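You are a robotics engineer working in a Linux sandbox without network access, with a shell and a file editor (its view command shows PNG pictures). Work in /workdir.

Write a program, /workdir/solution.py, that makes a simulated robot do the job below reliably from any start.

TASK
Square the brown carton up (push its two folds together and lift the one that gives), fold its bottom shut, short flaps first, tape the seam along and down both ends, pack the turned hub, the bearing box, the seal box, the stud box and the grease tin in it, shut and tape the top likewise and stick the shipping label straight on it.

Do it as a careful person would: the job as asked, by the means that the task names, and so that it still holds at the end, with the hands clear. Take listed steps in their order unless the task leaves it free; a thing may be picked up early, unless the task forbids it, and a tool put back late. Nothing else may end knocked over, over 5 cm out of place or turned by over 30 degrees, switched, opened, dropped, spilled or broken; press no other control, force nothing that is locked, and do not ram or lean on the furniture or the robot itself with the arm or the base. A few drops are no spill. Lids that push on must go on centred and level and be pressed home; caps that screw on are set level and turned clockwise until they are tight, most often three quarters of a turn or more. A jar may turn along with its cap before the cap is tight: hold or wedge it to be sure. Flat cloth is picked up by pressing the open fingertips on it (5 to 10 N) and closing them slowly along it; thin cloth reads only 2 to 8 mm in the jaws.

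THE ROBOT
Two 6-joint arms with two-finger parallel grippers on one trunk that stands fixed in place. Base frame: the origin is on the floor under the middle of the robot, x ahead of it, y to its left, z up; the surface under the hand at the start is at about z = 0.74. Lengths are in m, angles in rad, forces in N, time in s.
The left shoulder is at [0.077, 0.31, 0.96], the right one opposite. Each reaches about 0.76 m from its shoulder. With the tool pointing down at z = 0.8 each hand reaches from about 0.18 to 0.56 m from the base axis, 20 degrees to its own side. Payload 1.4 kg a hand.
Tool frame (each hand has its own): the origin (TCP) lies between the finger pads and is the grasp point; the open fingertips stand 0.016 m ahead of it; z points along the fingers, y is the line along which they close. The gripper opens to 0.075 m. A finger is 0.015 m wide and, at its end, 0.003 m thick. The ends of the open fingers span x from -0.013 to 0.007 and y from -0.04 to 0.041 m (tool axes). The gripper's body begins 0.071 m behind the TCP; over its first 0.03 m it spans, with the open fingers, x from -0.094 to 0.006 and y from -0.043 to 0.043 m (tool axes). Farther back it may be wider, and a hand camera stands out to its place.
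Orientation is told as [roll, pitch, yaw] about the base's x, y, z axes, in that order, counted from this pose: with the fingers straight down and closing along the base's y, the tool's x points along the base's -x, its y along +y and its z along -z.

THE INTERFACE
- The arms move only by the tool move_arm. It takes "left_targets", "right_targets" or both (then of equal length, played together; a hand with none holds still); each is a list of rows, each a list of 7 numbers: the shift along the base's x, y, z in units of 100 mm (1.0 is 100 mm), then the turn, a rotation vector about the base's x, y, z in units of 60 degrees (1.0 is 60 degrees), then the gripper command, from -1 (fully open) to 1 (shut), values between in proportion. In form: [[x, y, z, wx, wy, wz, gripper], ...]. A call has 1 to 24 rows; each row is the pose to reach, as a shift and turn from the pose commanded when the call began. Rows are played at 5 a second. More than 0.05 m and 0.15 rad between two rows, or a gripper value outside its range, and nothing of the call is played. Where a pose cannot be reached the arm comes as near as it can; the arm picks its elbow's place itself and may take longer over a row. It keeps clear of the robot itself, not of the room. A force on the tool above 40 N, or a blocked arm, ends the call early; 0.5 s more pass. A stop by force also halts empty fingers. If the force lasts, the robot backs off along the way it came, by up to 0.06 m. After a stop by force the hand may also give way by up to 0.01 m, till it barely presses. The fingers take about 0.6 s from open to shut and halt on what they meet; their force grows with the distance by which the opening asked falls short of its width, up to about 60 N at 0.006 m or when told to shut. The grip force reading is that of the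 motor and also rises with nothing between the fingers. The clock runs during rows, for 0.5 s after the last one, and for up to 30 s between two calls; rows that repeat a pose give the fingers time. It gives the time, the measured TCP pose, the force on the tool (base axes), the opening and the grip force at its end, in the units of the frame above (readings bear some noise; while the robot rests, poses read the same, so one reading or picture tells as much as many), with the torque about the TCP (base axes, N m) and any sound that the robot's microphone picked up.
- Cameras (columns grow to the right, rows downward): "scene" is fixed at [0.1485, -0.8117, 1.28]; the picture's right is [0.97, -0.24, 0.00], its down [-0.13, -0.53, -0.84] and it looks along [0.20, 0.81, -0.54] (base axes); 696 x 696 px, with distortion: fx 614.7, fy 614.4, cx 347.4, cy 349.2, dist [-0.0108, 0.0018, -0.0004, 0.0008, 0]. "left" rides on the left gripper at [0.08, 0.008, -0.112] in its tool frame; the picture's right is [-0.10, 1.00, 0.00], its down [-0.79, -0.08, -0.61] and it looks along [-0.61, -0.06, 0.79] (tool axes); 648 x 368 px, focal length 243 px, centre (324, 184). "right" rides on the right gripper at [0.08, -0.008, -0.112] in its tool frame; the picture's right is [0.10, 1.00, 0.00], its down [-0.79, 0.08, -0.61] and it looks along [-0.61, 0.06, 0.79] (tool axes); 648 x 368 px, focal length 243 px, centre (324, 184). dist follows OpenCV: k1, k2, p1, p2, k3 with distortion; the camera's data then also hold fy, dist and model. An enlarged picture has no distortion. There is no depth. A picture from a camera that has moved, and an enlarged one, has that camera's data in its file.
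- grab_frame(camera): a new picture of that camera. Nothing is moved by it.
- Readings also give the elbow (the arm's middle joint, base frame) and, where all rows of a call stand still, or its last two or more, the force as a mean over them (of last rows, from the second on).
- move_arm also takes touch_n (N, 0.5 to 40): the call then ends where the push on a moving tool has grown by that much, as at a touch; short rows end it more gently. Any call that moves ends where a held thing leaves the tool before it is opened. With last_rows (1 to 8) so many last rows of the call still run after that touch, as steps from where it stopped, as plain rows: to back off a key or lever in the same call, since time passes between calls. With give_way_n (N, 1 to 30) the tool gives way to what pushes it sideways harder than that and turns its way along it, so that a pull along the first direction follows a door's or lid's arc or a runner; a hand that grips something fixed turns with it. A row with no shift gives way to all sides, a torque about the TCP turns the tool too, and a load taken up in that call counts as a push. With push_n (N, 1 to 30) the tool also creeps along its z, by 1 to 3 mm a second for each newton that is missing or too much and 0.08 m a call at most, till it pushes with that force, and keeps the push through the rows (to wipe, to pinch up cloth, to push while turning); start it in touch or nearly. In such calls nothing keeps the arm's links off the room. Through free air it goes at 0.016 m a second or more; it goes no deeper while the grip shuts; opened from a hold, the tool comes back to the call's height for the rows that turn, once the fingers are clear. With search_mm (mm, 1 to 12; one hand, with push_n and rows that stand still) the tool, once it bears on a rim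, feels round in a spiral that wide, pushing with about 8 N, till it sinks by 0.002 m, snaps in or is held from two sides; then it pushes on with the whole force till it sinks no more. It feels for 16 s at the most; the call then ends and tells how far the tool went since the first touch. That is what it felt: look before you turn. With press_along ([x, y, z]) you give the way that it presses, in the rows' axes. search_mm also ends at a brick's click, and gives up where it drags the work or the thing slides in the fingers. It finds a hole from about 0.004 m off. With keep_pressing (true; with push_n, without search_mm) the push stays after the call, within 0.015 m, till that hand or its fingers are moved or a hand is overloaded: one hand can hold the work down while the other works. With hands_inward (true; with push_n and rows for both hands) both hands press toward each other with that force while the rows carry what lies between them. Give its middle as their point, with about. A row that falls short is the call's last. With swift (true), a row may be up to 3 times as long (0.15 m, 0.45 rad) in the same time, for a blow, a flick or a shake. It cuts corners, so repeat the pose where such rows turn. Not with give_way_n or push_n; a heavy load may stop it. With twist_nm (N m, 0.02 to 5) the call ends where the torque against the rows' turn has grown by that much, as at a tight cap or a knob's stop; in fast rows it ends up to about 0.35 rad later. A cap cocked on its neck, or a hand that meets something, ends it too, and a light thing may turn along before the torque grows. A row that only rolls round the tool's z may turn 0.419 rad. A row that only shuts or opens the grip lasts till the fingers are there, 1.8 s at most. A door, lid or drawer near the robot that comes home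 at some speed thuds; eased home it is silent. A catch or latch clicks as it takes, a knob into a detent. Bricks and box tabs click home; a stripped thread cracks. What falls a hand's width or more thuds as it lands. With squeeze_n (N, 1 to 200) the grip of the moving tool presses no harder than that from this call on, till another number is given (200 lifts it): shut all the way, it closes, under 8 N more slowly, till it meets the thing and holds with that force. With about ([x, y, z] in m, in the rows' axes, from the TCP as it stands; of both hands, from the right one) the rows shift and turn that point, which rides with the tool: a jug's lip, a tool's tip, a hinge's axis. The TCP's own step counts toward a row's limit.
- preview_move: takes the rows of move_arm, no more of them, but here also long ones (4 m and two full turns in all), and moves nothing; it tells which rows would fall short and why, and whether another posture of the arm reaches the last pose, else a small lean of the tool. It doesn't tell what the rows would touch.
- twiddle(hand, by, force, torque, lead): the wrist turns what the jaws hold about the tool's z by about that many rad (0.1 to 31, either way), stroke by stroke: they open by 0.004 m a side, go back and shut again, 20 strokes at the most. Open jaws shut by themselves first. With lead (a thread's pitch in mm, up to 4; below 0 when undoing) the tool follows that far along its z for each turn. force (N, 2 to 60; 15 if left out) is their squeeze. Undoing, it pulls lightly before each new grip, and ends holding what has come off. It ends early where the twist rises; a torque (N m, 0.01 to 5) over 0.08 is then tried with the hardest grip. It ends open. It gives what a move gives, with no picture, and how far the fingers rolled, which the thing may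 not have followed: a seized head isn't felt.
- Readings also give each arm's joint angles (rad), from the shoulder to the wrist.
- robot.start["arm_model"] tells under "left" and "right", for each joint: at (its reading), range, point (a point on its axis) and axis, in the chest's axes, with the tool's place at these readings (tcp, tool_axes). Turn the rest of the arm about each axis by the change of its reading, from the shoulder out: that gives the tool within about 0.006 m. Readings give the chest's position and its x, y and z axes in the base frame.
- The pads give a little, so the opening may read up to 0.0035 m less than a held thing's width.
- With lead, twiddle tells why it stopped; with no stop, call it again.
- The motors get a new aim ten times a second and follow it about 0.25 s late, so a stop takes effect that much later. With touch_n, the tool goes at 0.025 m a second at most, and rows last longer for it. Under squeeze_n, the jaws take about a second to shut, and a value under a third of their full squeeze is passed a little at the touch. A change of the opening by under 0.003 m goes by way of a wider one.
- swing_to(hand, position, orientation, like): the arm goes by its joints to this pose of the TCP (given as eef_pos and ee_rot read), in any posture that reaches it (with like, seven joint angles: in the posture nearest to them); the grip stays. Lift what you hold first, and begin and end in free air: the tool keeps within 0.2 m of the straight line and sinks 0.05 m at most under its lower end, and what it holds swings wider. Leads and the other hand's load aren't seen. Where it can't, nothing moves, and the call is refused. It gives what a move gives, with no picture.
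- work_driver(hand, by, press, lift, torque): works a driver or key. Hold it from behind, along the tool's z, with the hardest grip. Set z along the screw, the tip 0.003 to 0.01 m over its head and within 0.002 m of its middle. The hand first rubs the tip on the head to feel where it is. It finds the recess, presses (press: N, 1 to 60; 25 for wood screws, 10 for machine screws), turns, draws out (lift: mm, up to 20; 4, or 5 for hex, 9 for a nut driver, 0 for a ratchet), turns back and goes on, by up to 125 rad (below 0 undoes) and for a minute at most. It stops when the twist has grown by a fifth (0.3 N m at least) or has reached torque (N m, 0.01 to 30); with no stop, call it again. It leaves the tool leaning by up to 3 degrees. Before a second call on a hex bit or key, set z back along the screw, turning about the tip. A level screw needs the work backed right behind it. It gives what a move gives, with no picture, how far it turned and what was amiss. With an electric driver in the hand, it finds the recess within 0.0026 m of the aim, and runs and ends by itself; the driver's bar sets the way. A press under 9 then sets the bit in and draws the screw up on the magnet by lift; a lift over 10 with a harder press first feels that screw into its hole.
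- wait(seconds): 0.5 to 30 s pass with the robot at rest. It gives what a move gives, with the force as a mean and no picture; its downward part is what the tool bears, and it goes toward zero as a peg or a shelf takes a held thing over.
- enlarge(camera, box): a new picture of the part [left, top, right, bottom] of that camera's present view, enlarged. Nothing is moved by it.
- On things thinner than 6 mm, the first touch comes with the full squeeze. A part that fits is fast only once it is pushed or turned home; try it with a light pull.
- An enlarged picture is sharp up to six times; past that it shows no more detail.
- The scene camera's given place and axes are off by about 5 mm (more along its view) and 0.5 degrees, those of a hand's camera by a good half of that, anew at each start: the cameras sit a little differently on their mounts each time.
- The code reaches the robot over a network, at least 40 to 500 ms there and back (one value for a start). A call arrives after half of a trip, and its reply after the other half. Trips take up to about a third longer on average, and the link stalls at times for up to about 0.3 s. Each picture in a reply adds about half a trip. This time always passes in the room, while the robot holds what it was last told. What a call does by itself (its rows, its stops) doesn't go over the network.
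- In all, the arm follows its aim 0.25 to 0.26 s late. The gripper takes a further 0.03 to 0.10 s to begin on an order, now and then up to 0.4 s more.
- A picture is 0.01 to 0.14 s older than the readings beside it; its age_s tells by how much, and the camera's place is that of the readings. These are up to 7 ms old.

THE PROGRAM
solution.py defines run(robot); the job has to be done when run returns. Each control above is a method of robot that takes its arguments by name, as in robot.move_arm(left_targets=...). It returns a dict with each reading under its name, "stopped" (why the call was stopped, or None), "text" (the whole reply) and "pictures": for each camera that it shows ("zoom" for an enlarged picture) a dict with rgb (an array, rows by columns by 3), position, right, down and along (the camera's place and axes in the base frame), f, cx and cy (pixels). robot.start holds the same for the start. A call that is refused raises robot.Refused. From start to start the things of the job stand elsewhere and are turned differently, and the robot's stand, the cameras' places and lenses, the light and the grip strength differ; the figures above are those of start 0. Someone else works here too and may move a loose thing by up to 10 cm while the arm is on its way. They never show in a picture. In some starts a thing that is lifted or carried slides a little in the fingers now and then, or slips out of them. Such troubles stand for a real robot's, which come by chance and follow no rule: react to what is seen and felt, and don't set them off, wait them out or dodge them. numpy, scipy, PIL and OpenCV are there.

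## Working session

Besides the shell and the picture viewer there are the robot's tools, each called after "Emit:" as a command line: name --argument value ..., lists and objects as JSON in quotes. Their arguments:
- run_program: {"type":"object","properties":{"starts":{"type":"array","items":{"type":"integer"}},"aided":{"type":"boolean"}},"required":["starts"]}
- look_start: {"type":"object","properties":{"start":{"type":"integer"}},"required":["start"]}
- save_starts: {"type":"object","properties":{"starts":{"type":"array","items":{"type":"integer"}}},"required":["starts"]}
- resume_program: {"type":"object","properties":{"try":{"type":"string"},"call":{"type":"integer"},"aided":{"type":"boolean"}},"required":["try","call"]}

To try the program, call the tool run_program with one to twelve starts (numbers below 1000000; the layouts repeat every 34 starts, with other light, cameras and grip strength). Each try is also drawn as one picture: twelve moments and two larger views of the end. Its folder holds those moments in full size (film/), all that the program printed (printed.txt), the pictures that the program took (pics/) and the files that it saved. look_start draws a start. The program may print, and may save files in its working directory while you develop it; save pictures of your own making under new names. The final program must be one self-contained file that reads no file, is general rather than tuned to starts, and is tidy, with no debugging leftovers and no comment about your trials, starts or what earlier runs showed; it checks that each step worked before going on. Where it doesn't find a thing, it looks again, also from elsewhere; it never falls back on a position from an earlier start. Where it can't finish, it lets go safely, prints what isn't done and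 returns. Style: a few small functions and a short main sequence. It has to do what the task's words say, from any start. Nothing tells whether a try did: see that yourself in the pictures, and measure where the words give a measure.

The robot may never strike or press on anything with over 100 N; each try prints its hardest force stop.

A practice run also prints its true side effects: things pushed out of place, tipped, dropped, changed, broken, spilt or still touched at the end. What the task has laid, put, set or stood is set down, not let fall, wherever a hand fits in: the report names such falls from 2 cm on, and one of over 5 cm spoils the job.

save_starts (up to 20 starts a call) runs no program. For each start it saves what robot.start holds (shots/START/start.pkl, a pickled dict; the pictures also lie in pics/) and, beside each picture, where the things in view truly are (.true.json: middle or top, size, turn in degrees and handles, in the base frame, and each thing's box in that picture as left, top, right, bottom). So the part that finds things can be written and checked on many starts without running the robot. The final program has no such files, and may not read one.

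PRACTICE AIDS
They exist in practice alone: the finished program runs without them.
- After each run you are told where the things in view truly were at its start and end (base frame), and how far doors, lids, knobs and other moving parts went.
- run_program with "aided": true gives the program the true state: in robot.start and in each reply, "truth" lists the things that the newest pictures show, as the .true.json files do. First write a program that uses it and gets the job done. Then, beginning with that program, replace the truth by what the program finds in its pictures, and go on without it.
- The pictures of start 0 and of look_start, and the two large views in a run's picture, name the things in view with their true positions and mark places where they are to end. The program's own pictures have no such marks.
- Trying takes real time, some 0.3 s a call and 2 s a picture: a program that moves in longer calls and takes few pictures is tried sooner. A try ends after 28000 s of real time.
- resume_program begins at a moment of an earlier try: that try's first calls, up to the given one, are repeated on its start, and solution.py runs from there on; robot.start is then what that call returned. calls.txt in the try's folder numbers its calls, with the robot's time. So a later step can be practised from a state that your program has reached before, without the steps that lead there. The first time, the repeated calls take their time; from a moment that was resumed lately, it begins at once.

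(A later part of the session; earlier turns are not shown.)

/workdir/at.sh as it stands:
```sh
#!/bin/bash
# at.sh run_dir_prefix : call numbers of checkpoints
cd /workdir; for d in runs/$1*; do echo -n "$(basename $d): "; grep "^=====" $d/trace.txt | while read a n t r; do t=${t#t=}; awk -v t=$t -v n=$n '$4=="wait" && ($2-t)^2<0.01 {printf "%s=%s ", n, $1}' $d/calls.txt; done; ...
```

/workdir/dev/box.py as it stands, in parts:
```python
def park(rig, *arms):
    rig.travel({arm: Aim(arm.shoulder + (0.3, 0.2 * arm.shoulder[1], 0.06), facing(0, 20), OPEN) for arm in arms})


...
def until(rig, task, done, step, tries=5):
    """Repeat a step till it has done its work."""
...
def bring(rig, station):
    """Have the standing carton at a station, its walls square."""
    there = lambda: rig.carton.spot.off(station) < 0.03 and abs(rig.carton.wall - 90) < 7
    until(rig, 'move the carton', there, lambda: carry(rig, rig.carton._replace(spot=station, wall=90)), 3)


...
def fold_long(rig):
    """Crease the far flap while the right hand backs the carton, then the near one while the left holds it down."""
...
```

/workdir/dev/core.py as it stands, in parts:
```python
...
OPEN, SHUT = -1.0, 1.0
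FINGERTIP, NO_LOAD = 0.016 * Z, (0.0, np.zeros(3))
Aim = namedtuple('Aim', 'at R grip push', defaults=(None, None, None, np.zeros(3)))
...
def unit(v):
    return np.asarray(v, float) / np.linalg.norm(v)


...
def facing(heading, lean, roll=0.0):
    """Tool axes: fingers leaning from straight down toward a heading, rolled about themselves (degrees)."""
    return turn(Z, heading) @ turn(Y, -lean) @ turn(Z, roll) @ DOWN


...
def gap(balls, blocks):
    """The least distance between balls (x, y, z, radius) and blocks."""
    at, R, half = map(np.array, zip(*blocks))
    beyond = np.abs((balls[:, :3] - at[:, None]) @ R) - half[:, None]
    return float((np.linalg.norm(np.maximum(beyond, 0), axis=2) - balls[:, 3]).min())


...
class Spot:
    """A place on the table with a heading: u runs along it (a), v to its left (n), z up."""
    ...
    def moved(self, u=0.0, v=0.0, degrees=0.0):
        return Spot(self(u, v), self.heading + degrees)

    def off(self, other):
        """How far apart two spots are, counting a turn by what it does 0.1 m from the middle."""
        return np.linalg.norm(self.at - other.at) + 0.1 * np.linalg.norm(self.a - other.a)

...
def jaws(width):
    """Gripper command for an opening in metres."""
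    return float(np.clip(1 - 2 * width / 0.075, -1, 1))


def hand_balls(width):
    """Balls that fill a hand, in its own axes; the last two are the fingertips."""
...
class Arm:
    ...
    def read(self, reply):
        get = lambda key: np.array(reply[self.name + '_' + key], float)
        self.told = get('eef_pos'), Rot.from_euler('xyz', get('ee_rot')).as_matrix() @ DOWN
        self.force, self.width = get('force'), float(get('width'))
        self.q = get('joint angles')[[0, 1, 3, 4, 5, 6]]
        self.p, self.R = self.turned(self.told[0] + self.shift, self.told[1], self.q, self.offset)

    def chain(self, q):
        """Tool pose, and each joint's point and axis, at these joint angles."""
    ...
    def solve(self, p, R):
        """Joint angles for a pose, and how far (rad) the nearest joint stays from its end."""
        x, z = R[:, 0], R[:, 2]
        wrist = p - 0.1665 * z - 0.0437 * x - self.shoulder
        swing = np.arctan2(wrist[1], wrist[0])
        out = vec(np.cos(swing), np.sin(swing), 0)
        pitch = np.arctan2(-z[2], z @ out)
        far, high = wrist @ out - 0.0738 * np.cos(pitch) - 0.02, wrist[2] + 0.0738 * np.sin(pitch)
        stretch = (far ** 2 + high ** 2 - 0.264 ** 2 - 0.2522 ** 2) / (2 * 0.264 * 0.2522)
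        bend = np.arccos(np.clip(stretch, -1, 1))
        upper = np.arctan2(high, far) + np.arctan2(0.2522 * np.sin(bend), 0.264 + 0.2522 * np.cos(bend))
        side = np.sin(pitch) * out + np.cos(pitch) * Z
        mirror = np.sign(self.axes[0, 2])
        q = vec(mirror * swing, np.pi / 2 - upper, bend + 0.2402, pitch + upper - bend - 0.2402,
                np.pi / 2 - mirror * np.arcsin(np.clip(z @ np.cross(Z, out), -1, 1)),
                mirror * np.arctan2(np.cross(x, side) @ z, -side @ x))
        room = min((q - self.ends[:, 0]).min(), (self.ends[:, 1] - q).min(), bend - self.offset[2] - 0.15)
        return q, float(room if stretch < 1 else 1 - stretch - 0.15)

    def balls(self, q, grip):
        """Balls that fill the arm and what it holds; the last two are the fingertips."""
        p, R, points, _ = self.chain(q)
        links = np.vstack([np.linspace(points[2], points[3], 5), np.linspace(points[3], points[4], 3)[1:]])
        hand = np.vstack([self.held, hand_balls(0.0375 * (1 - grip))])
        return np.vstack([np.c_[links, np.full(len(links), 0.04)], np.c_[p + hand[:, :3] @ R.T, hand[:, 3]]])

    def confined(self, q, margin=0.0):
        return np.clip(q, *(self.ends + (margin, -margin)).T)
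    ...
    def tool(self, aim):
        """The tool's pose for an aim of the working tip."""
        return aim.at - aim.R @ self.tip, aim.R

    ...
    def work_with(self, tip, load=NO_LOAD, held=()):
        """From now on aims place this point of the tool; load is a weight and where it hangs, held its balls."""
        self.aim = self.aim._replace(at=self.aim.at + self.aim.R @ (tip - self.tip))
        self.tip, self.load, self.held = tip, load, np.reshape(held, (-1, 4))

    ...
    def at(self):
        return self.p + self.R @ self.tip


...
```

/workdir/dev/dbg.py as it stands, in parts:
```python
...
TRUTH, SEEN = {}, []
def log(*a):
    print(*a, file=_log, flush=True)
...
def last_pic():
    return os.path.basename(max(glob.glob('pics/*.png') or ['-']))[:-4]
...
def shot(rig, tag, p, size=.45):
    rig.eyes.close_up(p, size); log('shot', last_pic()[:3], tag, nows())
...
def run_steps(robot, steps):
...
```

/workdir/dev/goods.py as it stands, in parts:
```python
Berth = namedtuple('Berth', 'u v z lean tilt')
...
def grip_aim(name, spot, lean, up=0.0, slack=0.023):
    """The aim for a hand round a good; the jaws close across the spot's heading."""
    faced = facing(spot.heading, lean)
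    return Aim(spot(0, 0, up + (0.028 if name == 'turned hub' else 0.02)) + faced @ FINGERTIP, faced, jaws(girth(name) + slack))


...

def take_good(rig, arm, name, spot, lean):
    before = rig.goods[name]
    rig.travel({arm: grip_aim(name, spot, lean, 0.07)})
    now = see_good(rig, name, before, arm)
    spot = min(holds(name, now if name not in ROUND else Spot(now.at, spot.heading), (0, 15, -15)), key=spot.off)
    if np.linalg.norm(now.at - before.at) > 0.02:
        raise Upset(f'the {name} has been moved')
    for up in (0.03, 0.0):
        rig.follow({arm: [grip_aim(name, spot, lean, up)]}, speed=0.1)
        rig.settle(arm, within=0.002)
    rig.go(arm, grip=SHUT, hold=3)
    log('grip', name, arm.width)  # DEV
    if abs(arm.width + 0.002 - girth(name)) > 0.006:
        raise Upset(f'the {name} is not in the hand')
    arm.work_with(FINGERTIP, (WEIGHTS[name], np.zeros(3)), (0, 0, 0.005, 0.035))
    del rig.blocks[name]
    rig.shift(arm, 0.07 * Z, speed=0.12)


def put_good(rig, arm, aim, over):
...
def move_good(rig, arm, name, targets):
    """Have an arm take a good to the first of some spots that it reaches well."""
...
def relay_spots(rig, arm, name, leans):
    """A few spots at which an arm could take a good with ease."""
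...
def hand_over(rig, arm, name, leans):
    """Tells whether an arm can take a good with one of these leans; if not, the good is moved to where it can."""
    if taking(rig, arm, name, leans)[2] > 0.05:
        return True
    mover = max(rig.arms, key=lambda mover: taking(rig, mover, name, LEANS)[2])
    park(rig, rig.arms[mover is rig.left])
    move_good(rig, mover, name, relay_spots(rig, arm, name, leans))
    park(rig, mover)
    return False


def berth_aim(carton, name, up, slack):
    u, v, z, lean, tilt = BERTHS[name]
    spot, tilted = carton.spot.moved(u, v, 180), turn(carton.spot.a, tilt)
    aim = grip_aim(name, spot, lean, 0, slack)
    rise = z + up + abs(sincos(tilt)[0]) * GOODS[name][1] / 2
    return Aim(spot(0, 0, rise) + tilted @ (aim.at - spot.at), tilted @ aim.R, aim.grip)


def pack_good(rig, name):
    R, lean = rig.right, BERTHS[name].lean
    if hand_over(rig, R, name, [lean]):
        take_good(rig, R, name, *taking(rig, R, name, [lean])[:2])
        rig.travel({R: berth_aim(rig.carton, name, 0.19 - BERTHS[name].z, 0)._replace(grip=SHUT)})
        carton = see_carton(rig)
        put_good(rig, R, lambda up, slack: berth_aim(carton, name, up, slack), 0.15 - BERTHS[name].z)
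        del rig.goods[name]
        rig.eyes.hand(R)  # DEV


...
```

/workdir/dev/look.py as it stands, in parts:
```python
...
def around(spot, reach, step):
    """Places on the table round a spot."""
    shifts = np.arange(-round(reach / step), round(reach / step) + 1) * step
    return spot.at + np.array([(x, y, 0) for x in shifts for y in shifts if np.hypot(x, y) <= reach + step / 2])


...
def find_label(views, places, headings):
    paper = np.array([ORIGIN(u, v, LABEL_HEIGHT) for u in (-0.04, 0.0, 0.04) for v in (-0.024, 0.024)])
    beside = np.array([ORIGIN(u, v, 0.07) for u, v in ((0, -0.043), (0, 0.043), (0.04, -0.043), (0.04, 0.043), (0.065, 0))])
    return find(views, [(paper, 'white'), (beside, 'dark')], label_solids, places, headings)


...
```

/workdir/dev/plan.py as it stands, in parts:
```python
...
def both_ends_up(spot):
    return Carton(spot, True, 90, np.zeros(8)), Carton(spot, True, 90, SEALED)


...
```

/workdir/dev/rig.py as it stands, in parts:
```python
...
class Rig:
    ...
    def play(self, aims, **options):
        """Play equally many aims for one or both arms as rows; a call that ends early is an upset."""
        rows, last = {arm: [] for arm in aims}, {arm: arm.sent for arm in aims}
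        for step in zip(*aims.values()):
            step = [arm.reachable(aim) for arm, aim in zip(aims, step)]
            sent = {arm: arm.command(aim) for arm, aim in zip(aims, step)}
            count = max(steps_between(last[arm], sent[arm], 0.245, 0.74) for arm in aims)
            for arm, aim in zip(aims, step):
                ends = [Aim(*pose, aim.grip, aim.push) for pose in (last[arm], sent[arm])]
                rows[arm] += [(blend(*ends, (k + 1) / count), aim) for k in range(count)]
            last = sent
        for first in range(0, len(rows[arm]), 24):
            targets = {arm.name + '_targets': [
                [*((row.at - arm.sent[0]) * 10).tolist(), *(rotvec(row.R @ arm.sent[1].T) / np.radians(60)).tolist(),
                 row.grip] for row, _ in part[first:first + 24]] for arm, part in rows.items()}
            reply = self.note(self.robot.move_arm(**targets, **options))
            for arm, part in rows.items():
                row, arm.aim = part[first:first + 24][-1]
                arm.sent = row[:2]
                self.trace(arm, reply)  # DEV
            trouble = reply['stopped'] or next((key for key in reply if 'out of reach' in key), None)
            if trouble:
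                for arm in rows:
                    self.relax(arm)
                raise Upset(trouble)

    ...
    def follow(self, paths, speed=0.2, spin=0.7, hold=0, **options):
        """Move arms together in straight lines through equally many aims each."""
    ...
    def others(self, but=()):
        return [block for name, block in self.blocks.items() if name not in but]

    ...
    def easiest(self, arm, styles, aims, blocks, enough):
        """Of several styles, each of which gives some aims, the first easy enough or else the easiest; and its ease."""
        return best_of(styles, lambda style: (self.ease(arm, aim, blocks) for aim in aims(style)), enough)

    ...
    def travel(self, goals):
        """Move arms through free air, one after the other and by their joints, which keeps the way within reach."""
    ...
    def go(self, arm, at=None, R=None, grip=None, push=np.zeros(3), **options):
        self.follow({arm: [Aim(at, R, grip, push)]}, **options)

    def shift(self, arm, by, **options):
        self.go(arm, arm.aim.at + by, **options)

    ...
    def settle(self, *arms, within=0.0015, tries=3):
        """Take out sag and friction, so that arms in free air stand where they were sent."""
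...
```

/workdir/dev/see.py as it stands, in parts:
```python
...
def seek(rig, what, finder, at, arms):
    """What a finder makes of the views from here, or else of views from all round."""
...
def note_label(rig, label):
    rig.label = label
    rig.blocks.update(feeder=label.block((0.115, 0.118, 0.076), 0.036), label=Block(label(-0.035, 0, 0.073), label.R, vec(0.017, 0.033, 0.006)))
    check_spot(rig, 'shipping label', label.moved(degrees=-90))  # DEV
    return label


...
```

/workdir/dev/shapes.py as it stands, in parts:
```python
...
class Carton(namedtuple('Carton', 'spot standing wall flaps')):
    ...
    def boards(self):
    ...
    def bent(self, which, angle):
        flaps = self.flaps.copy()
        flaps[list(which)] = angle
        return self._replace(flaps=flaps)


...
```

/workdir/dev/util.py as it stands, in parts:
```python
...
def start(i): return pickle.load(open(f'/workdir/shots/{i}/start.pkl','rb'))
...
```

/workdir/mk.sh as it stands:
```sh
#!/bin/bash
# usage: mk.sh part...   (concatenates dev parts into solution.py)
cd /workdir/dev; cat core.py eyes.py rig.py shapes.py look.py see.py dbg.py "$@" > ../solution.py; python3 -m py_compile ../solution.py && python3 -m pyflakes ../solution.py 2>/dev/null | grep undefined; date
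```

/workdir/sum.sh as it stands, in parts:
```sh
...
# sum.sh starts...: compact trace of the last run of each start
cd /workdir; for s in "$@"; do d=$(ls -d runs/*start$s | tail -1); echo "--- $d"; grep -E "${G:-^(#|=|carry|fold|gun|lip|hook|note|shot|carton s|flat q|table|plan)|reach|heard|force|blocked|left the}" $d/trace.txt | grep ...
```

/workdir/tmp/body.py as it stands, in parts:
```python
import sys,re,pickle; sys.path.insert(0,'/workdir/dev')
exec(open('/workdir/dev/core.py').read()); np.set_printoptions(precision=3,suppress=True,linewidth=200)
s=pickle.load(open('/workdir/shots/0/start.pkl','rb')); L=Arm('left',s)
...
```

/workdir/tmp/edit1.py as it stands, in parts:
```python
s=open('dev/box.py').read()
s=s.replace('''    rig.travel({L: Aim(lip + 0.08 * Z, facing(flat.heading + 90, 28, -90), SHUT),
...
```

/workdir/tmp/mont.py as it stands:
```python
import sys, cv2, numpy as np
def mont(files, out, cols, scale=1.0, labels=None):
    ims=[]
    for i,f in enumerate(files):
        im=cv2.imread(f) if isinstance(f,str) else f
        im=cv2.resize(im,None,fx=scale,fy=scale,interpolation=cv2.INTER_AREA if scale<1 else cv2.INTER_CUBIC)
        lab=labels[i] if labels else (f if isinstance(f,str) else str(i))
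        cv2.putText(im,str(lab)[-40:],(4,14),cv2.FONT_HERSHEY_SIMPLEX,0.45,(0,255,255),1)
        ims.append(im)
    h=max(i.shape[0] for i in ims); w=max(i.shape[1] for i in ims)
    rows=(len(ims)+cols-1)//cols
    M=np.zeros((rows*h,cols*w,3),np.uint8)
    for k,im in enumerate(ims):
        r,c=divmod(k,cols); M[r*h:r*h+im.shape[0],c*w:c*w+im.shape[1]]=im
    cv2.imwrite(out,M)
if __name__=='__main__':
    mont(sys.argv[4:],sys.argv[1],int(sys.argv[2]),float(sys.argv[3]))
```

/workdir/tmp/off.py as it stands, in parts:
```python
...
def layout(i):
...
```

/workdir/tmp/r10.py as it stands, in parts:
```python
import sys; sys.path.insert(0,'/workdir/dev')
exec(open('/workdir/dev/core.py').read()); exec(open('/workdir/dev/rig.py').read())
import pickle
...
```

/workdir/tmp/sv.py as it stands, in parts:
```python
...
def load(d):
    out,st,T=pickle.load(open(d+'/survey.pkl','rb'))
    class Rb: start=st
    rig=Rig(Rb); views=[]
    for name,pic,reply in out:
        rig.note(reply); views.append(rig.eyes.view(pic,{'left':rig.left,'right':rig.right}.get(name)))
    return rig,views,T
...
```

View /workdir/tmp/a.png

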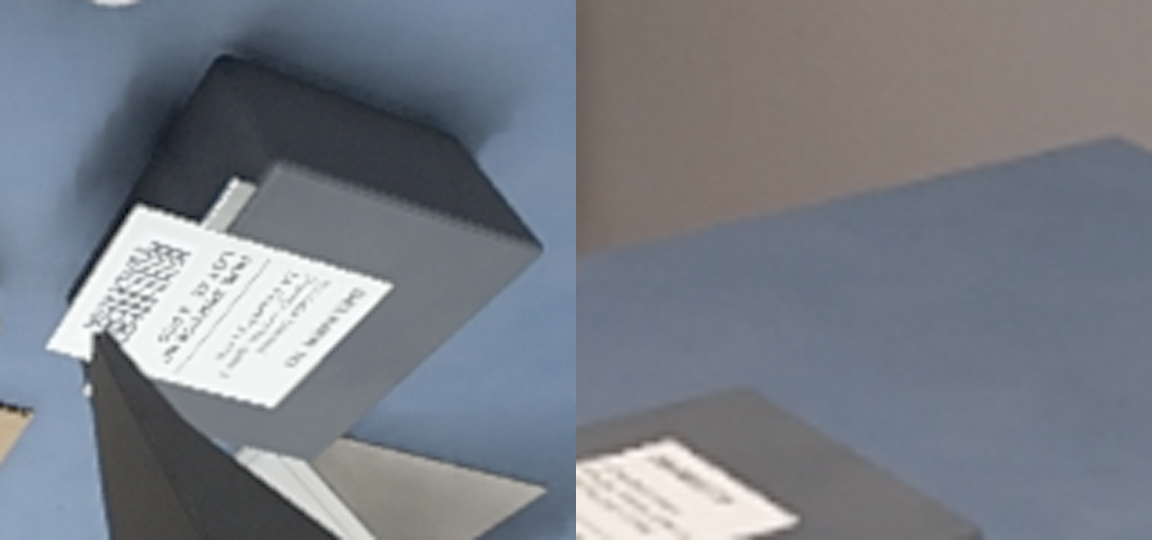

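```bash
cd /workdir
python3 - <<'E'
import re
p='dev/core.py'; s=open(p).read()
s=s.replace("""        p, R, points, _ = self.chain(q)
        links = np.vstack([np.linspace(points[2], points[3], 5), np.linspace(points[3], points[4], 3)[1:]])
        hand = np.vstack([self.held, hand_balls(0.0375 * (1 - grip))])
        return np.vstack([np.c_[links, np.full(len(links), 0.04)], np.c_[p + hand[:, :3] @ R.T, hand[:, 3]]])
""","""        p, R, points, _ = self.chain(q)
        wrist = p - R @ WRIST
        links = np.vstack([np.linspace(points[2], points[3], 5), (points[3] + points[4]) / 2, wrist + 0.065 * unit(points[4] - wrist)])
        hand = np.vstack([self.held, hand_balls(0.0375 * (1 - grip))])
        return np.vstack([np.c_[links, [0.04] * 6 + [0.034]], np.c_[p + hand[:, :3] @ R.T, hand[:, 3]]])
""")
s=s.replace("wrist = p - 0.1665 * z - 0.0437 * x - self.shoulder","wrist = p - R @ WRIST - self.shoulder")
s=s.replace("FINGERTIP, NO_LOAD = 0.016 * Z, (0.0, np.zeros(3))","FINGERTIP, WRIST, NO_LOAD = 0.016 * Z, 0.0437 * X + 0.1665 * Z, (0.0, np.zeros(3))")
open(p,'w').write(s)
p='dev/rig.py'; s=open(p).read()
s=s.replace("next((key for key in reply if 'out of reach' in key), None)","next((key for key in reply if 'out of reach' in key or 'leant on' in key), None)")
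open(p,'w').write(s)
p='dev/goods.py'; s=open(p).read()
a=s.index("Berth = "); b=s.index("WEIGHTS")
s=s[:a]+"""Berth = namedtuple('Berth', 'u v z way lean tilt')
BERTHS = {'bearing box': Berth(0.069, 0.005, 0.006, 0, 30, 7), 'seal box': Berth(-0.069, 0.005, 0.006, 180, 30, 7),
          'stud box': Berth(0, 0.034, 0.006, 180, 0, 16), 'turned hub': Berth(0, -0.023, 0.003, 180, 0, 0),
          'grease tin': Berth(0, 0.024, 0.034, 180, 0, 7)}
"""+s[b:]
s=s.replace("u, v, z, lean, tilt = BERTHS[name]\n    spot, tilted = carton.spot.moved(u, v, 180)","u, v, z, way, lean, tilt = BERTHS[name]\n    spot, tilted = carton.spot.moved(u, v, way)")
s=s.replace("up + (0.028 if name == 'turned hub' else 0.02))","up + (0.032 if name == 'turned hub' else 0.024))")
open(p,'w').write(s)
E
cat > tmp/b1.py <<'E'
import os; os.environ['PARTS']='box tape goods plan'
exec(open('/workdir/tmp/off.py').read())
for i in (7,25,2,0,13):
    rig=layout(i); R=rig.right
    st=pickle.load(open('tmp/plan_%d.pkl'%i,'rb')) if 0 else None
    for spot in (Spot((max(rig.low[0]+.13,.41),-.17),-85),Spot((max(rig.low[0]+.13,.41),-.17),-75))[:2 if i==7 else 1]:
        c=both_ends_up(spot)[1].bent((1,3),-42); out=[]
        for name in BERTHS:
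            gs=[];rs=[]
            for up in (0,.03,.06,.1,.15):
                aim=berth_aim(c,name,up,.013); q,r=R.solve(*R.tool(aim)); b=R.balls(q,aim.grip)
                g=[gap(x[None],c.boards()) for x in b[:-2]]; gs.append((round(1000*min(g)),int(np.argmin(g)))); rs.append(round(r,2))
            print(i,spot.at[:2],spot.heading,name[:5],gs,rs)
E
python3 tmp/b1.py
```

```text
7 [ 0.41 -0.17] -85.0 beari [(6, 6), (8, 18), (8, 18), (13, 20), (37, 24)] [0.24, 0.24, 0.24, 0.24, 0.24]
7 [ 0.41 -0.17] -85.0 seal  [(7, 17), (9, 17), (9, 17), (13, 19), (37, 23)] [0.87, 0.87, 0.87, 0.87, 0.73]
7 [ 0.41 -0.17] -85.0 stud  [(9, 20), (9, 20), (9, 20), (11, 24), (38, 24)] [0.87, 0.87, 0.87, 0.87, 0.68]
7 [ 0.41 -0.17] -85.0 turne [(0, 19), (0, 19), (0, 19), (10, 21), (31, 23)] [0.89, 0.8, 0.69, 0.55, 0.37]
7 [ 0.41 -0.17] -85.0 greas [(2, 20), (2, 20), (5, 20), (15, 24), (58, 24)] [0.86, 0.8, 0.7, 0.55, 0.37]
7 [ 0.41 -0.17] -75.0 beari [(7, 18), (8, 18), (8, 18), (13, 20), (37, 24)] [0.45, 0.45, 0.45, 0.45, 0.45]
7 [ 0.41 -0.17] -75.0 seal  [(7, 17), (9, 17), (9, 17), (13, 19), (37, 23)] [0.67, 0.67, 0.67, 0.67, 0.63]
7 [ 0.41 -0.17] -75.0 stud  [(9, 20), (9, 20), (9, 20), (11, 24), (38, 24)] [0.7, 0.7, 0.7, 0.7, 0.7]
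7 [ 0.41 -0.17] -75.0 turne [(0, 19), (0, 19), (0, 19), (10, 21), (31, 23)] [0.71, 0.71, 0.71, 0.56, 0.38]
7 [ 0.41 -0.17] -75.0 greas [(2, 20), (2, 20), (5, 20), (15, 24), (58, 24)] [0.69, 0.69, 0.69, 0.57, 0.38]
25 [ 0.45 -0.17] -85.0 beari [(6, 6), (8, 18), (8, 18), (13, 20), (37, 24)] [0.27, 0.27, 0.27, 0.27, 0.27]
25 [ 0.45 -0.17] -85.0 seal  [(7, 17), (8, 17), (8, 17), (13, 19), (37, 23)] [0.83, 0.83, 0.83, 0.83, 0.65]
25 [ 0.45 -0.17] -85.0 stud  [(9, 20), (9, 20), (9, 20), (11, 24), (38, 24)] [0.83, 0.83, 0.83, 0.81, 0.63]
25 [ 0.45 -0.17] -85.0 turne [(0, 19), (0, 19), (0, 19), (10, 21), (31, 23)] [0.81, 0.72, 0.62, 0.48, 0.3]
25 [ 0.45 -0.17] -85.0 greas [(2, 20), (2, 20), (5, 20), (15, 24), (58, 24)] [0.81, 0.72, 0.62, 0.48, 0.29]
2 [ 0.5  -0.17] -85.0 beari [(7, 18), (8, 18), (8, 18), (13, 20), (37, 24)] [0.31, 0.31, 0.31, 0.31, 0.26]
2 [ 0.5  -0.17] -85.0 seal  [(7, 17), (8, 17), (8, 17), (13, 19), (37, 23)] [0.78, 0.78, 0.78, 0.7, 0.52]
2 [ 0.5  -0.17] -85.0 stud  [(9, 20), (9, 20), (9, 20), (11, 24), (38, 24)] [0.78, 0.78, 0.78, 0.7, 0.52]
2 [ 0.5  -0.17] -85.0 turne [(-1, 19), (-1, 19), (-1, 19), (10, 21), (31, 23)] [0.67, 0.59, 0.49, 0.36, 0.17]
2 [ 0.5  -0.17] -85.0 greas [(2, 20), (2, 20), (5, 20), (15, 24), (58, 24)] [0.67, 0.58, 0.48, 0.34, 0.12]
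0 [ 0.41 -0.17] -85.0 beari [(6, 6), (8, 18), (8, 18), (13, 20), (37, 24)] [0.24, 0.24, 0.24, 0.24, 0.24]
0 [ 0.41 -0.17] -85.0 seal  [(6, 17), (9, 17), (9, 17), (14, 19), (37, 23)] [0.87, 0.87, 0.87, 0.87, 0.73]
0 [ 0.41 -0.17] -85.0 stud  [(9, 20), (9, 20), (9, 20), (11, 24), (38, 24)] [0.87, 0.87, 0.87, 0.87, 0.68]
0 [ 0.41 -0.17] -85.0 turne [(0, 19), (0, 19), (0, 19), (10, 21), (32, 23)] [0.89, 0.8, 0.69, 0.55, 0.37]
0 [ 0.41 -0.17] -85.0 greas [(2, 20), (2, 20), (5, 20), (15, 24), (58, 24)] [0.86, 0.8, 0.7, 0.55, 0.37]
13 [ 0.41 -0.17] -85.0 beari [(6, 6), (8, 18), (8, 18), (13, 20), (37, 24)] [0.24, 0.24, 0.24, 0.24, 0.24]
13 [ 0.41 -0.17] -85.0 seal  [(6, 17), (8, 17), (8, 17), (13, 19), (37, 23)] [0.87, 0.87, 0.87, 0.87, 0.73]
13 [ 0.41 -0.17] -85.0 stud  [(9, 20), (9, 20), (9, 20), (11, 24), (38, 24)] [0.87, 0.87, 0.87, 0.86, 0.68]
13 [ 0.41 -0.17] -85.0 turne [(-1, 19), (-1, 19), (-1, 19), (9, 21), (31, 23)] [0.89, 0.8, 0.69, 0.55, 0.36]
13 [ 0.41 -0.17] -85.0 greas [(2, 20), (2, 20), (5, 20), (15, 24), (58, 24)] [0.86, 0.8, 0.7, 0.55, 0.36]
```

```bash
cd /workdir && python3 - <<'E'
p='dev/goods.py'; s=open(p).read()
s=s.replace("""def take_good(rig, arm, name, spot, lean):
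    before = rig.goods[name]
""","""def take_good(rig, arm, name, spot, lean):
    before = rig.goods[name]
    park(rig, rig.arms[arm is rig.left])
""")
s=s.replace("""    park(rig, rig.arms[mover is rig.left])
    move_good(rig, mover, name, relay_spots(rig, arm, name, leans))
    park(rig, mover)
""","""    move_good(rig, mover, name, relay_spots(rig, arm, name, leans))
""")
s=s.replace("""    rig.shift(arm, 0.07 * Z, speed=0.12)
""","""    rig.shift(arm, 0.07 * Z, speed=0.12)
    log('grip sag', (arm.at - arm.aim.at) * 1000)  # DEV
""")
s=s.replace("""        rig.eyes.hand(R)  # DEV
""","""        rig.eyes.hand(R); log('shot', last_pic(), TRUTH.get(name) and (((TRUTH[name]['centre'] - carton.spot.at) @ carton.spot.R * 1000).round(), TRUTH[name].get('tilt')))  # DEV
""")
open(p,'w').write(s)
p='dev/box.py'; s=open(p).read()
s=s.replace("""    rig.travel({arm: Aim(arm.shoulder + (0.3, 0.2 * arm.shoulder[1], 0.06), facing(0, 20), OPEN) for arm in arms})
""","""    homes = {arm: Aim(arm.shoulder + (0.3, 0.2 * arm.shoulder[1], 0.06), facing(0, 20), OPEN) for arm in arms}
    rig.travel({arm: home for arm, home in homes.items() if np.linalg.norm(arm.at - home.at) > 0.03})
""")
open(p,'w').write(s)
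E
cat > dev/e3.py <<'E'


def pinch_aim(spot, z, style, back=0.0, width=0.0):
    faced = facing(spot.heading + style[0], *style[1:])
    return Aim(spot(-0.035, 0, z) - back * unit(faced[:, 2] * (1, 1, 0)), faced, jaws(width))
def lab(rig,tag,at):
    shot(rig,tag,at,.25); t=TRUTH.get('shipping label'); log('note',t and {k:v for k,v in t.items() if k not in('name','box','size')}, rig.left.force, rig.reply.get('heard'))
def lab_take(rig):
    L,R=rig.arms; park(rig,R)
    lb=rig.label
    rig.travel({L:Aim(lb(-.04,0,.17),facing(lb.heading-20,25),OPEN)})
    lb=note_label(rig,seek(rig,'label',lambda v:find_label(v,around(lb,.12,.012),lb.heading+np.arange(-30,31,15)),lb.at,[L]))
    c=rig.carton; goal=c.spot.moved(0,.04)
    styles=[(0,lean,roll) for lean in (75,68,82) for roll in (90,-90)]
    near=rig.others(['label','carton'])
    st,e=rig.easiest(L,styles,lambda s:[pinch_aim(lb,.075,s,b,.03) for b in (0,.05)]+[pinch_aim(goal,c.rim+.005,s)],near,.1)
    log('note style',st,e); rig.st=st
    rig.travel({L:pinch_aim(lb,.09,st,.05,.03)})
    rig.follow({L:[pinch_aim(lb,.075,st,.03,.03)]},speed=.1); rig.settle(L)
    rig.follow({L:[pinch_aim(lb,.075,st,0,.03)]},speed=.05); rig.settle(L)
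    lab(rig,'open',lb(-.03,0,.075)); rig.eyes.hand(L)
    rig.go(L,grip=SHUT,hold=3)
    lab(rig,'shut',lb(-.03,0,.075))
    for k in (1,2,3,4):
        rig.follow({L:[pinch_aim(lb,.075+.015*k,st,.008*k)]},speed=.04)
        lab(rig,'pull',lb(-.03,0,.1))
    rig.eyes.hand(L)
def lab_lay(rig):
    L,R=rig.arms; st=rig.st; c=rig.carton; goal=c.spot.moved(0,.04); top=c.rim+.003
    L.work_with(FINGERTIP,NO_LOAD,[(0,0,z,.035) for z in (.04,.08)]); del rig.blocks['label']
    rig.travel({L:pinch_aim(goal,top+.09,st),R:Aim(goal(.06,0,top+.12),facing(goal.heading+150,25),SHUT)})
    rig.settle(L); lab(rig,'over',goal(0,0,top+.04)); rig.eyes.hand(R); rig.eyes.hand(L)
    for up in (.05,.025,.012,.004):
        rig.follow({L:[pinch_aim(goal,top+up,st)]},speed=.04); rig.settle(L,within=.002,tries=1)
        lab(rig,'down',goal(0,0,top+.02))
    rig.eyes.hand(R)
    rig.follow({R:[Aim(goal(.025,0,top+.02))]},speed=.08); rig.settle(R)
    rig.follow({R:[Aim(goal(.025,0,top),push=-6*Z)]},speed=.04,hold=2)
    lab(rig,'press',goal(0,0,top+.02))
    L.work_with(FINGERTIP)
    rig.follow({L:[pinch_aim(goal,top+.008,st,0,.008)]},hold=2)
    lab(rig,'open',goal(0,0,top+.02))
    for back in (.01,.02,.04):
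        rig.follow({L:[pinch_aim(goal,top+.008,st,back,.008)]},speed=.03)
        lab(rig,'back',goal(0,0,top+.02))
    rig.follow({R:[Aim(goal(.025,0,top+.02)),Aim(goal(.06,0,top+.12))]},speed=.08)
    lab(rig,'up',goal(0,0,top+.02)); rig.eyes.hand(R)
def late(r):
    bring(r,r.taping)
def top_long(r):
    bring(r,r.taping); fold_long(r)
def packer(name): return lambda rig: until(rig, f'pack the {name}', lambda: name not in rig.goods, lambda: pack_good(rig, name), 4)
def run(robot):
    if robot.start['time']<500: run_steps(robot,[('end',lab_take),('lay',lab_lay)])
    else: run_steps(robot,[*[(n.split()[0],packer(n)) for n in BERTHS],('short2',fold_short),('toS2b',late),('long2',fold_long)])
E
./mk.sh box.py tape.py goods.py plan.py e3.py; grep -E "^306 |^426 " runs/055_start41/calls.txt runs/056_start41/calls.txt
```

```text
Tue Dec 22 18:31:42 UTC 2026
runs/055_start41/calls.txt:306 520.2 s wait
runs/056_start41/calls.txt:306 521.1 s wait
runs/056_start41/calls.txt:426 721.5 s wait
```

```bash
cd /workdir && sed -i "s/\['time'\]<500/['time']<600/" dev/e3.py && ./mk.sh box.py tape.py goods.py plan.py e3.py
```

```text
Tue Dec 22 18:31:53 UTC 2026
```

Emit:
resume_program --try "056_start41" --call 426 --aided true

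```text
start 41: the program ran to its end; ended at 1129 s after 254 calls; force stops 0; side effects: kit carton front top is still touched; picture: runs/057_start41/film.png
truly, at the start (base frame, m): brown carton middle [0.45, -0.125, 0.742], turned -90.0 degrees; turned hub middle [0.49, 0.199, 0.755], turned 74.0 degrees; brown carton inside top [0.41, -0.125, 0.818], turned -90.0 degrees; bearing box middle [0.346, 0.024, 0.75], turned 169.0 degrees; seal box middle [0.321, 0.172, 0.751], turned 34.0 degrees; stud box middle [0.478, 0.04, 0.754], turned -144.0 degrees; grease tin middle [0.338, 0.253, 0.753], turned -25.0 degrees; shipping label middle [0.568, 0.11, 0.815], turned -90.0 degrees; brown carton left bottom flap middle [0.37, -0.095, 0.748], turned to 0.0 degrees (shut 90.0, open 0.0); brown carton front bottom flap middle [0.366, -0.125, 0.742], turned to 0.0 degrees (shut 90.0, open 0.0); brown carton back bottom flap middle [0.366, -0.275, 0.751], turned to 0.0 degrees (shut 90.0, open 0.0); brown carton left wall middle [0.45, -0.095, 0.748], turned to 2.0 degrees (shut 90.0, open 0.0); brown carton right bottom flap middle [0.37, -0.305, 0.744], turned to -0.0 degrees (shut 90.0, open 0.0); brown carton back wall middle [0.45, -0.275, 0.751], turned to 178.0 degrees (shut 90.0, open 0.0); brown carton right wall middle [0.45, -0.305, 0.744], turned to 2.0 degrees (shut 90.0, open 0.0); brown carton left top flap middle [0.53, -0.095, 0.748], turned to 0.0 degrees (shut 90.0, open 0.0)
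truly, at the end (base frame, m): brown carton middle [0.494, -0.147, 0.787], turned -43.0 degrees; brown carton front top flap middle [0.468, -0.174, 0.841], turned to 78.2 degrees (shut 90.0, open 0.0); brown carton back top flap middle [0.391, -0.26, 0.871], turned to 1.4 degrees (shut 90.0, open 0.0); brown carton left top flap middle [0.392, -0.156, 0.83], turned to 89.2 degrees (shut 90.0, open 0.0); brown carton right top flap middle [0.491, -0.251, 0.83], turned to 88.7 degrees (shut 90.0, open 0.0); brown carton back wall middle [0.39, -0.261, 0.787], turned to 91.2 degrees (shut 90.0, open 0.0); brown carton left wall middle [0.364, -0.13, 0.787], turned to 88.8 degrees (shut 90.0, open 0.0); brown carton back bottom flap middle [0.417, -0.233, 0.742], turned to 90.0 degrees (shut 90.0, open 0.0); brown carton right wall middle [0.52, -0.277, 0.787], turned to 88.8 degrees (shut 90.0, open 0.0); carton leaflet middle [0.789, -0.2, 0.873], turned -90.0 degrees; label feeder middle [0.601, 0.11, 0.777], turned -90.0 degrees; red tape gun middle [0.373, -0.694, 0.769], turned 19.0 degrees
truly, parts that move: brown carton left bottom flap turns from 90 (shut) to 0 (open) degrees: 0 at the start, 0 to 89.8 on the way, 89.7 at the end; brown carton front bottom flap turns from 90 (shut) to 0 (open) degrees: 0 at the start, 0 to 90.2 on the way, 90 at the end; brown carton back bottom flap turns from 90 (shut) to 0 (open) degrees: 0 at the start, 0 to 90.3 on the way, 90 at the end; brown carton left wall turns from 90 (shut) to 0 (open) degrees: 2 at the start, 2 to 88.8 on the way, 88.8 at the end; brown carton right bottom flap turns from 90 (shut) to 0 (open) degrees: -0 at the start, -0 to 90 on the way, 89.7 at the end; brown carton back wall turns from 90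 (shut) to 0 (open) degrees: 178 at the start, 91.2 to 178 on the way, 91.2 at the end; brown carton right wall turns from 90 (shut) to 0 (open) degrees: 2 at the start, 2 to 88.8 on the way, 88.8 at the end; brown carton left top flap turns from 90 (shut) to 0 (open) degrees: 0 at the start, -81.7 to 141.2 on the way, 89.2 at the end
FAIL long2 Upset('stopped in row 8 (left hand): the arm was blocked (hand on something outside); the commanded
```

Emit:
resume_program --try "055_start41" --call 306 --aided true

```text
start 41: the program ran to its end; ended at 626 s after 76 calls; force stops 0; side effects: kit carton back bottom is still touched; picture: runs/058_start41/film.png
truly, at the start (base frame, m): brown carton middle [0.45, -0.125, 0.742], turned -90.0 degrees; turned hub middle [0.49, 0.199, 0.755], turned 74.0 degrees; brown carton inside top [0.41, -0.125, 0.818], turned -90.0 degrees; bearing box middle [0.346, 0.024, 0.75], turned 169.0 degrees; seal box middle [0.321, 0.172, 0.751], turned 34.0 degrees; stud box middle [0.478, 0.04, 0.754], turned -144.0 degrees; grease tin middle [0.338, 0.253, 0.753], turned -25.0 degrees; shipping label middle [0.568, 0.11, 0.815], turned -90.0 degrees; brown carton left bottom flap middle [0.37, -0.095, 0.748], turned to 0.0 degrees (shut 90.0, open 0.0); brown carton front bottom flap middle [0.366, -0.125, 0.742], turned to 0.0 degrees (shut 90.0, open 0.0); brown carton back bottom flap middle [0.366, -0.275, 0.751], turned to 0.0 degrees (shut 90.0, open 0.0); brown carton left wall middle [0.45, -0.095, 0.748], turned to 2.0 degrees (shut 90.0, open 0.0); brown carton right bottom flap middle [0.37, -0.305, 0.744], turned to -0.0 degrees (shut 90.0, open 0.0); brown carton back wall middle [0.45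, -0.275, 0.751], turned to 178.0 degrees (shut 90.0, open 0.0); brown carton right wall middle [0.45, -0.305, 0.744], turned to 2.0 degrees (shut 90.0, open 0.0); brown carton left top flap middle [0.53, -0.095, 0.748], turned to 0.0 degrees (shut 90.0, open 0.0)
truly, at the end (base frame, m): brown carton middle [0.342, -0.254, 0.861], turned -47.0 degrees; turned hub middle [0.49, 0.199, 0.755], turned 74.0 degrees; brown carton inside top [0.399, -0.202, 0.901], turned -47.0 degrees; bearing box middle [0.346, 0.024, 0.75], turned 169.0 degrees; seal box middle [0.321, 0.172, 0.751], turned 34.0 degrees; stud box middle [0.478, 0.04, 0.754], turned -144.0 degrees; grease tin middle [0.338, 0.253, 0.753], turned -25.0 degrees; shipping label middle [0.43, -0.17, 0.909], turned -137.0 degrees; brown carton left bottom flap middle [0.353, -0.154, 0.903], turned to 89.9 degrees (shut 90.0, open 0.0); brown carton left wall middle [0.328, -0.125, 0.861], turned to 88.3 degrees (shut 90.0, open 0.0); brown carton back bottom flap middle [0.43, -0.179, 0.907], turned to 90.2 degrees (shut 90.0, open 0.0); brown carton back wall middle [0.458, -0.153, 0.861], turned to 91.7 degrees (shut 90.0, open 0.0); brown carton front bottom flap middle [0.37, -0.228, 0.907], turned to 90.1 degrees (shut 90.0, open 0.0); brown carton left top flap middle [0.328, -0.125, 0.782], turned to 0.0 degrees (shut 90.0, open 0.0); brown carton right bottom flap middle [0.448, -0.253, 0.903], turned to 89.9 degrees (shut 90.0, open 0.0); brown carton back top flap middle [0.458, -0.153, 0.778], turned to 0.7 degrees (shut 90.0, open 0.0)
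truly, parts that move: brown carton left bottom flap turns from 90 (shut) to 0 (open) degrees: 0 at the start, 0 to 90 on the way, 89.9 at the end; brown carton front bottom flap turns from 90 (shut) to 0 (open) degrees: 0 at the start, 0 to 90.2 on the way, 90.1 at the end; brown carton back bottom flap turns from 90 (shut) to 0 (open) degrees: 0 at the start, 0 to 90.3 on the way, 90.2 at the end; brown carton left wall turns from 90 (shut) to 0 (open) degrees: 2 at the start, 2 to 88.3 on the way, 88.3 at the end; brown carton right bottom flap turns from 90 (shut) to 0 (open) degrees: -0 at the start, -0 to 90 on the way, 89.9 at the end; brown carton back wall turns from 90 (shut) to 0 (open) degrees: 178 at the start, 91.7 to 178 on the way, 91.7 at the end; brown carton right wall turns from 90 (shut) to 0 (open) degrees: 2 at the start, 2 to 88.3 on the way, 88.3 at the end; brown carton left top flap turns from 90 (shut) to 0 (open) degrees: 0 at the start, 0 to 0 on the way, 0 at the end
```

```bash
cd /workdir; G='^(#|=|carry|fold|note|shot|carton s|move|grip|down)|heard|blocked|left the|leant' ; grep -E "$G" runs/057_start41/trace.txt | sed 's/np.float64//g' | cut -c1-170; ./at.sh 057; ./at.sh 058;  grep -E "$G" runs/058_start41/trace.txt | cut -c1-190
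```

```text
# bearing  0.428,0.125,1 err 4,-1,0
grip bearing box 0.0513
grip sag [-2.181 -0.968 -8.471]
## 494 0.413,-0.166,-76 w91 [ -2 -47  -1 -45] err 4,-3,-0 bbf=90 fbf=90 ltf=-45 rbf=90 rtf=-46
down [-0.408  0.715 -1.897]
shot 503_right (array([66.,  2., 17.]), 0)
===== seal t=762.40 cpu 1 18:34:56
# seal box 0.323,0.173,33 err 2,1,-1
grip seal box 0.0497
grip sag [-1.606 -1.352 -7.552]
## 518 0.413,-0.166,-76 w92 [ -2 -48  -1 -45] err 5,-4,-0 bbf=90 fbf=90 lbf=90 ltf=-45 lw=88 rtf=-46
down [ 1.021  1.739 -2.111]
shot 529_right (array([-71.,   2.,  18.]), 0)
===== stud t=800.70 cpu 2 18:35:24
move left stud box 0 0.1
# stud box 0.432,0.302,-1 err 2,1,-2
grip stud box 0.0414
grip sag [-1.847  0.74  -6.285]
down [ 0.255 -0.335  0.144]
# stud box 0.350,0.074,54 err 0,-1,-0
# stud box 0.350,0.074,55 err 0,-1,1
grip stud box 0.0416
grip sag [ 0.527  0.222 -5.93 ]
## 567 0.413,-0.166,-76 w92 [ -2 -48  -1 -45] err 5,-4,-0 bbf=90 fbf=90 ltf=-45 lw=88 rtf=-46
down [ 0.468 -0.183 -2.661]
shot 577_right (array([-1., 29., 21.]), 0)
===== turned t=871.20 cpu 3 18:36:19
move left turned hub 0 0.1
# turned h 0.496,0.196,-7 err 6,-3,0
grip turned hub 0.0375
grip sag [ 1.671  0.385 -0.956]
down [ 3.    -1.729  3.176]
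# turned h 0.328,0.051,-7 err 1,1,-0
# turned h 0.330,0.052,-5 err 3,2,-0
grip turned hub 0.0376
grip sag [ 1.422  2.524 -2.717]
## 633 0.413,-0.166,-76 w92 [ -2 -48  -1 -45] err 5,-4,-0 bbf=90 ltf=-45 lw=88 rbf=90 rtf=-46
down [ 1.395 -0.405  0.449]
shot 643_right (array([  1., -23.,  19.]), 0)
===== grease t=972.80 cpu 6 18:37:32
move left grease tin 0 0.1
# grease t 0.340,0.254,-5 err 2,1,-0
grip grease tin 0.0487
grip sag [-2.06   0.955 -2.655]
down [ 1.028 -1.928  0.563]
# grease t 0.326,0.048,-8 err 0,0,-0
# grease t 0.328,0.048,-7 err 2,0,-0
grip grease tin 0.0485
grip sag [-0.93   0.504 -6.034]
## 680 0.412,-0.167,-76 w92 [ -3 -47  -1 -45] err 5,-4,-1 bbf=90 fbf=90 ltf=-45 lw=88 rtf=-46
down [ 0.66   0.998 -1.346]
shot 688_right (array([-5., 20., 48.]), 0)
===== short2 t=1038.00 cpu 7 18:38:14
fold [((0, 55, 0), 0.06), ((-10, 45, -20), 0.06)]
## 694 0.412,-0.169,-76 w92 [ -3 -48  -1 -45] err 7,-5,-1 bbf=90 fbf=90 lbf=90 ltf=-45 lw=88 rbf=90 rtf=-46
shot 700 max bbf=90 fbf=90 ltf=141 lw=88 rbf=90 rtf=144
## 705 0.412,-0.168,-76 w92 [-2 87 -1 85] err 7,-4,-1 bbf=90 fbf=90 lbf=90 ltf=85 lw=88 rbf=90 rtf=86
===== toS2b t=1071.10 cpu 8 18:38:44
carry [(0, 55, 0), (75.8938916530027, 70, -45)] 0.05
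## 711 0.412,-0.167,-76 w91 [-1 88 -1 85] err 5,-4,-1 bbf=90 fbf=90 lbf=90 ltf=85 lw=88 rbf=90 rtf=86
shot 718 down bbf=90 fbf=90 lbf=90 ltf=85 lw=88 rbf=90 rtf=86
## 722 0.441,-0.204,-43 w92 [-7 84  0 84] err 6,-7,-0 bbf=90 fbf=90 lbf=90 ltf=85 lw=88 rbf=90 rtf=86
===== long2 t=1097.30 cpu 9 18:39:06
fold [((45, 55, 0), 0.06), ((45, 55, -20), 0.06)]
## 728 0.442,-0.204,-43 w91 [-6 84  0 84] err 5,-6,0 bbf=90 fbf=90 lbf=90 ltf=85 lw=88 rtf=86
note 13 6 r0.063
note 26 6 r0.064
note 45 6 r0.064
note 63 7 r0.065
note 85 8 r0.065
L t1126 at 453,-197,851 e 16,-24,15 d -5,-4,-1 F 0,1,2 w0.0 c133/23 stopped in row 8 (left hand): the arm was blocked (hand on something outside); the commanded pose is n
R t1126 at 373,-277,895 e -1,0,1 d 0,0,0 F 0,0,1 w0.0 c6/1 stopped in row 8 (left hand): the arm was blocked (hand on something outside); the commanded pose is now the me
note FAIL long2 Upset('stopped in row 8 (left hand): the arm was blocked (hand on something outside); the commanded pose is now the measured one') [('follow', 591), ('pla
057_start41: seal=450 stud=475 turned=522 grease=586 short2=630 toS2b=646 long2=663 
058_start41: lay=349 end=382 
# shipping 0.572,0.106,-91 err 4,-4,-1
note style (0, 75, -90) 0.1
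shot 383 open bbf=90 fbf=90 lbf=90 lw=88
note {'centre': [0.568, 0.11, 0.815], 'yaw': -90.0, 'tilt': 0, 'foot_top_z': [0.814, 0.816]} [-1.6  0.9 -0.7] None
shot 386 shut bbf=90 fbf=90 lbf=90 lw=88
note {'centre': [0.568, 0.11, 0.819], 'yaw': -90.0, 'tilt': 0, 'foot_top_z': [0.815, 0.823]} [-0.7  0.3  1. ] None
shot 388 pull bbf=90 fbf=90 lbf=90 lw=88
note {'centre': [0.561, 0.115, 0.821], 'yaw': -90.0, 'tilt': 5, 'foot_top_z': [0.815, 0.827]} [ 1.  -0.1 -1.9] None
shot 390 pull bbf=90 fbf=90 lbf=90 lw=88
note {'centre': [0.552, 0.113, 0.829], 'yaw': -90.0, 'tilt': 17, 'foot_top_z': [0.815, 0.843]} [ 0.   0.3 -0.7] None
shot 392 pull bbf=90 fbf=90 lbf=90 lw=88
note {'centre': [0.542, 0.112, 0.839], 'yaw': -90.0, 'tilt': 26, 'foot_top_z': [0.818, 0.859]} [ 1.9 -0.8 -1.7] None
shot 394 pull bbf=90 fbf=90 lbf=90 lw=88 rbf=90
note {'centre': [0.533, 0.113, 0.853], 'yaw': -90.0, 'tilt': 26, 'foot_top_z': [0.833, 0.873]} [-0.1 -0.7 -0.8] None
===== lay t=585.60 cpu 2 18:41:10
shot 401 over bbf=90 fbf=90 lbf=90 lw=88 rbf=90
note {'centre': [0.425, -0.164, 0.98], 'yaw': -137.0, 'tilt': 26, 'foot_top_z': [0.959, 1.0]} [-1.8  1.  -0.3] None
shot 406 down bbf=90 fbf=90 lbf=90 lw=88 rbf=90
note {'centre': [0.425, -0.165, 0.941], 'yaw': -137.0, 'tilt': 27, 'foot_top_z': [0.921, 0.962]} [-0.7  0.5  0.1] None
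shot 408 down bbf=90 fbf=90 lbf=90 lw=88 rbf=90
note {'centre': [0.427, -0.168, 0.922], 'yaw': -138.0, 'tilt': 17, 'foot_top_z': [0.909, 0.936]} [ 0.3 -0.1  1.2] None
shot 410 down bbf=90 fbf=90 lbf=90 lw=88 rbf=90
note {'centre': [0.428, -0.17, 0.916], 'yaw': -138.0, 'tilt': 6, 'foot_top_z': [0.909, 0.924]} [-0.2 -0.2  0.5] None
shot 413 down bbf=90 fbf=90 lbf=90 lw=88 rbf=90
note {'centre': [0.428, -0.171, 0.915], 'yaw': -138.0, 'tilt': 2, 'foot_top_z': [0.909, 0.921]} [-0.1 -0.9  1.4] None
shot 418 press bbf=90 fbf=90 lbf=90 lw=88 rbf=90
note {'centre': [0.429, -0.17, 0.915], 'yaw': -137.0, 'tilt': 6, 'foot_top_z': [0.909, 0.921]} [-0.5 -0.3  3.6] None
shot 420 open bbf=90 fbf=90 lbf=90 lw=88 rbf=90
note {'centre': [0.431, -0.171, 0.916], 'yaw': -137.0, 'tilt': 0, 'foot_top_z': [0.909, 0.922]} [0.2 0.3 1.6] None
shot 422 back bbf=90 fbf=90 lbf=90 lw=88 rbf=90
note {'centre': [0.43, -0.17, 0.913], 'yaw': -137.0, 'tilt': 0, 'foot_top_z': [0.909, 0.918]} [ 1.  -1.6  1.1] None
shot 424 back bbf=90 fbf=90 lbf=90 lw=88 rbf=90
note {'centre': [0.43, -0.17, 0.911], 'yaw': -137.0, 'tilt': 0, 'foot_top_z': [0.909, 0.913]} [ 1.8 -3.1  0.5] None
shot 426 back bbf=90 fbf=90 lbf=90 lw=88 rbf=90
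note {'centre': [0.43, -0.17, 0.909], 'yaw': -137.0, 'tilt': 0, 'foot_top_z': [0.909, 0.909]} [ 2.5 -3.7 -0.9] None
shot 429 up bbf=90 fbf=90 lbf=90 lw=88 rbf=90
note {'centre': [0.43, -0.17, 0.909], 'yaw': -137.0, 'tilt': 0, 'foot_top_z': [0.909, 0.909]} [ 0.8 -0.4  0.6] None
===== end t=625.70 cpu 2 18:42:06
```

```bash
cd /workdir; p=runs/058_start41/pics; ls $p | grep png | tr '\n' ' '; python3 tmp/mont.py tmp/a.png 4 0.45 $p/384_zoom.png $p/393_zoom.png $p/402_zoom.png $p/403_right.png $p/414_zoom.png $p/419_zoom.png $p/430_zoom.png $p/431_right.png runs/057_start41/pics/688_right.png runs/057_start41/pics/701_zoom.png runs/057_start41/film/11*.png $p/404_left.png
```

```text
356_zoom.png 357_left.png 360_left.png 361_right.png 364_left.png 365_right.png 369_left.png 370_right.png 373_left.png 374_right.png 375_scene.png 383_zoom.png 384_left.png 386_zoom.png 388_zoom.png 390_zoom.png 392_zoom.png 394_zoom.png 395_left.png 401_zoom.png 402_right.png 403_left.png 406_zoom.png 408_zoom.png 410_zoom.png 413_zoom.png 414_right.png 418_zoom.png 420_zoom.png 422_zoom.png 424_zoom.png 426_zoom.png 429_zoom.png 430_right.png [ WARN:0@0.006] global loadsave.cpp:275 findDecoder imread_('runs/058_start41/pics/384_zoom.png'): can't open/read file: check file path/integrity
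Traceback (most recent call last):
  File "/workdir/tmp/mont.py", line 17, in <module>
    mont(sys.argv[4:],sys.argv[1],int(sys.argv[2]),float(sys.argv[3]))
    ~~~~^^^^^^^^^^^^^^^^^^^^^^^^^^^^^^^^^^^^^^^^^^^^^^^^^^^^^^^^^^^^^^
  File "/workdir/tmp/mont.py", line 6, in mont
    im=cv2.resize(im,None,fx=scale,fy=scale,interpolation=cv2.INTER_AREA if scale<1 else cv2.INTER_CUBIC)
cv2.error: OpenCV(4.12.0) /io/opencv/modules/imgproc/src/resize.cpp:4208: error: (-215:Assertion failed) !ssize.empty() in function 'resize'
```

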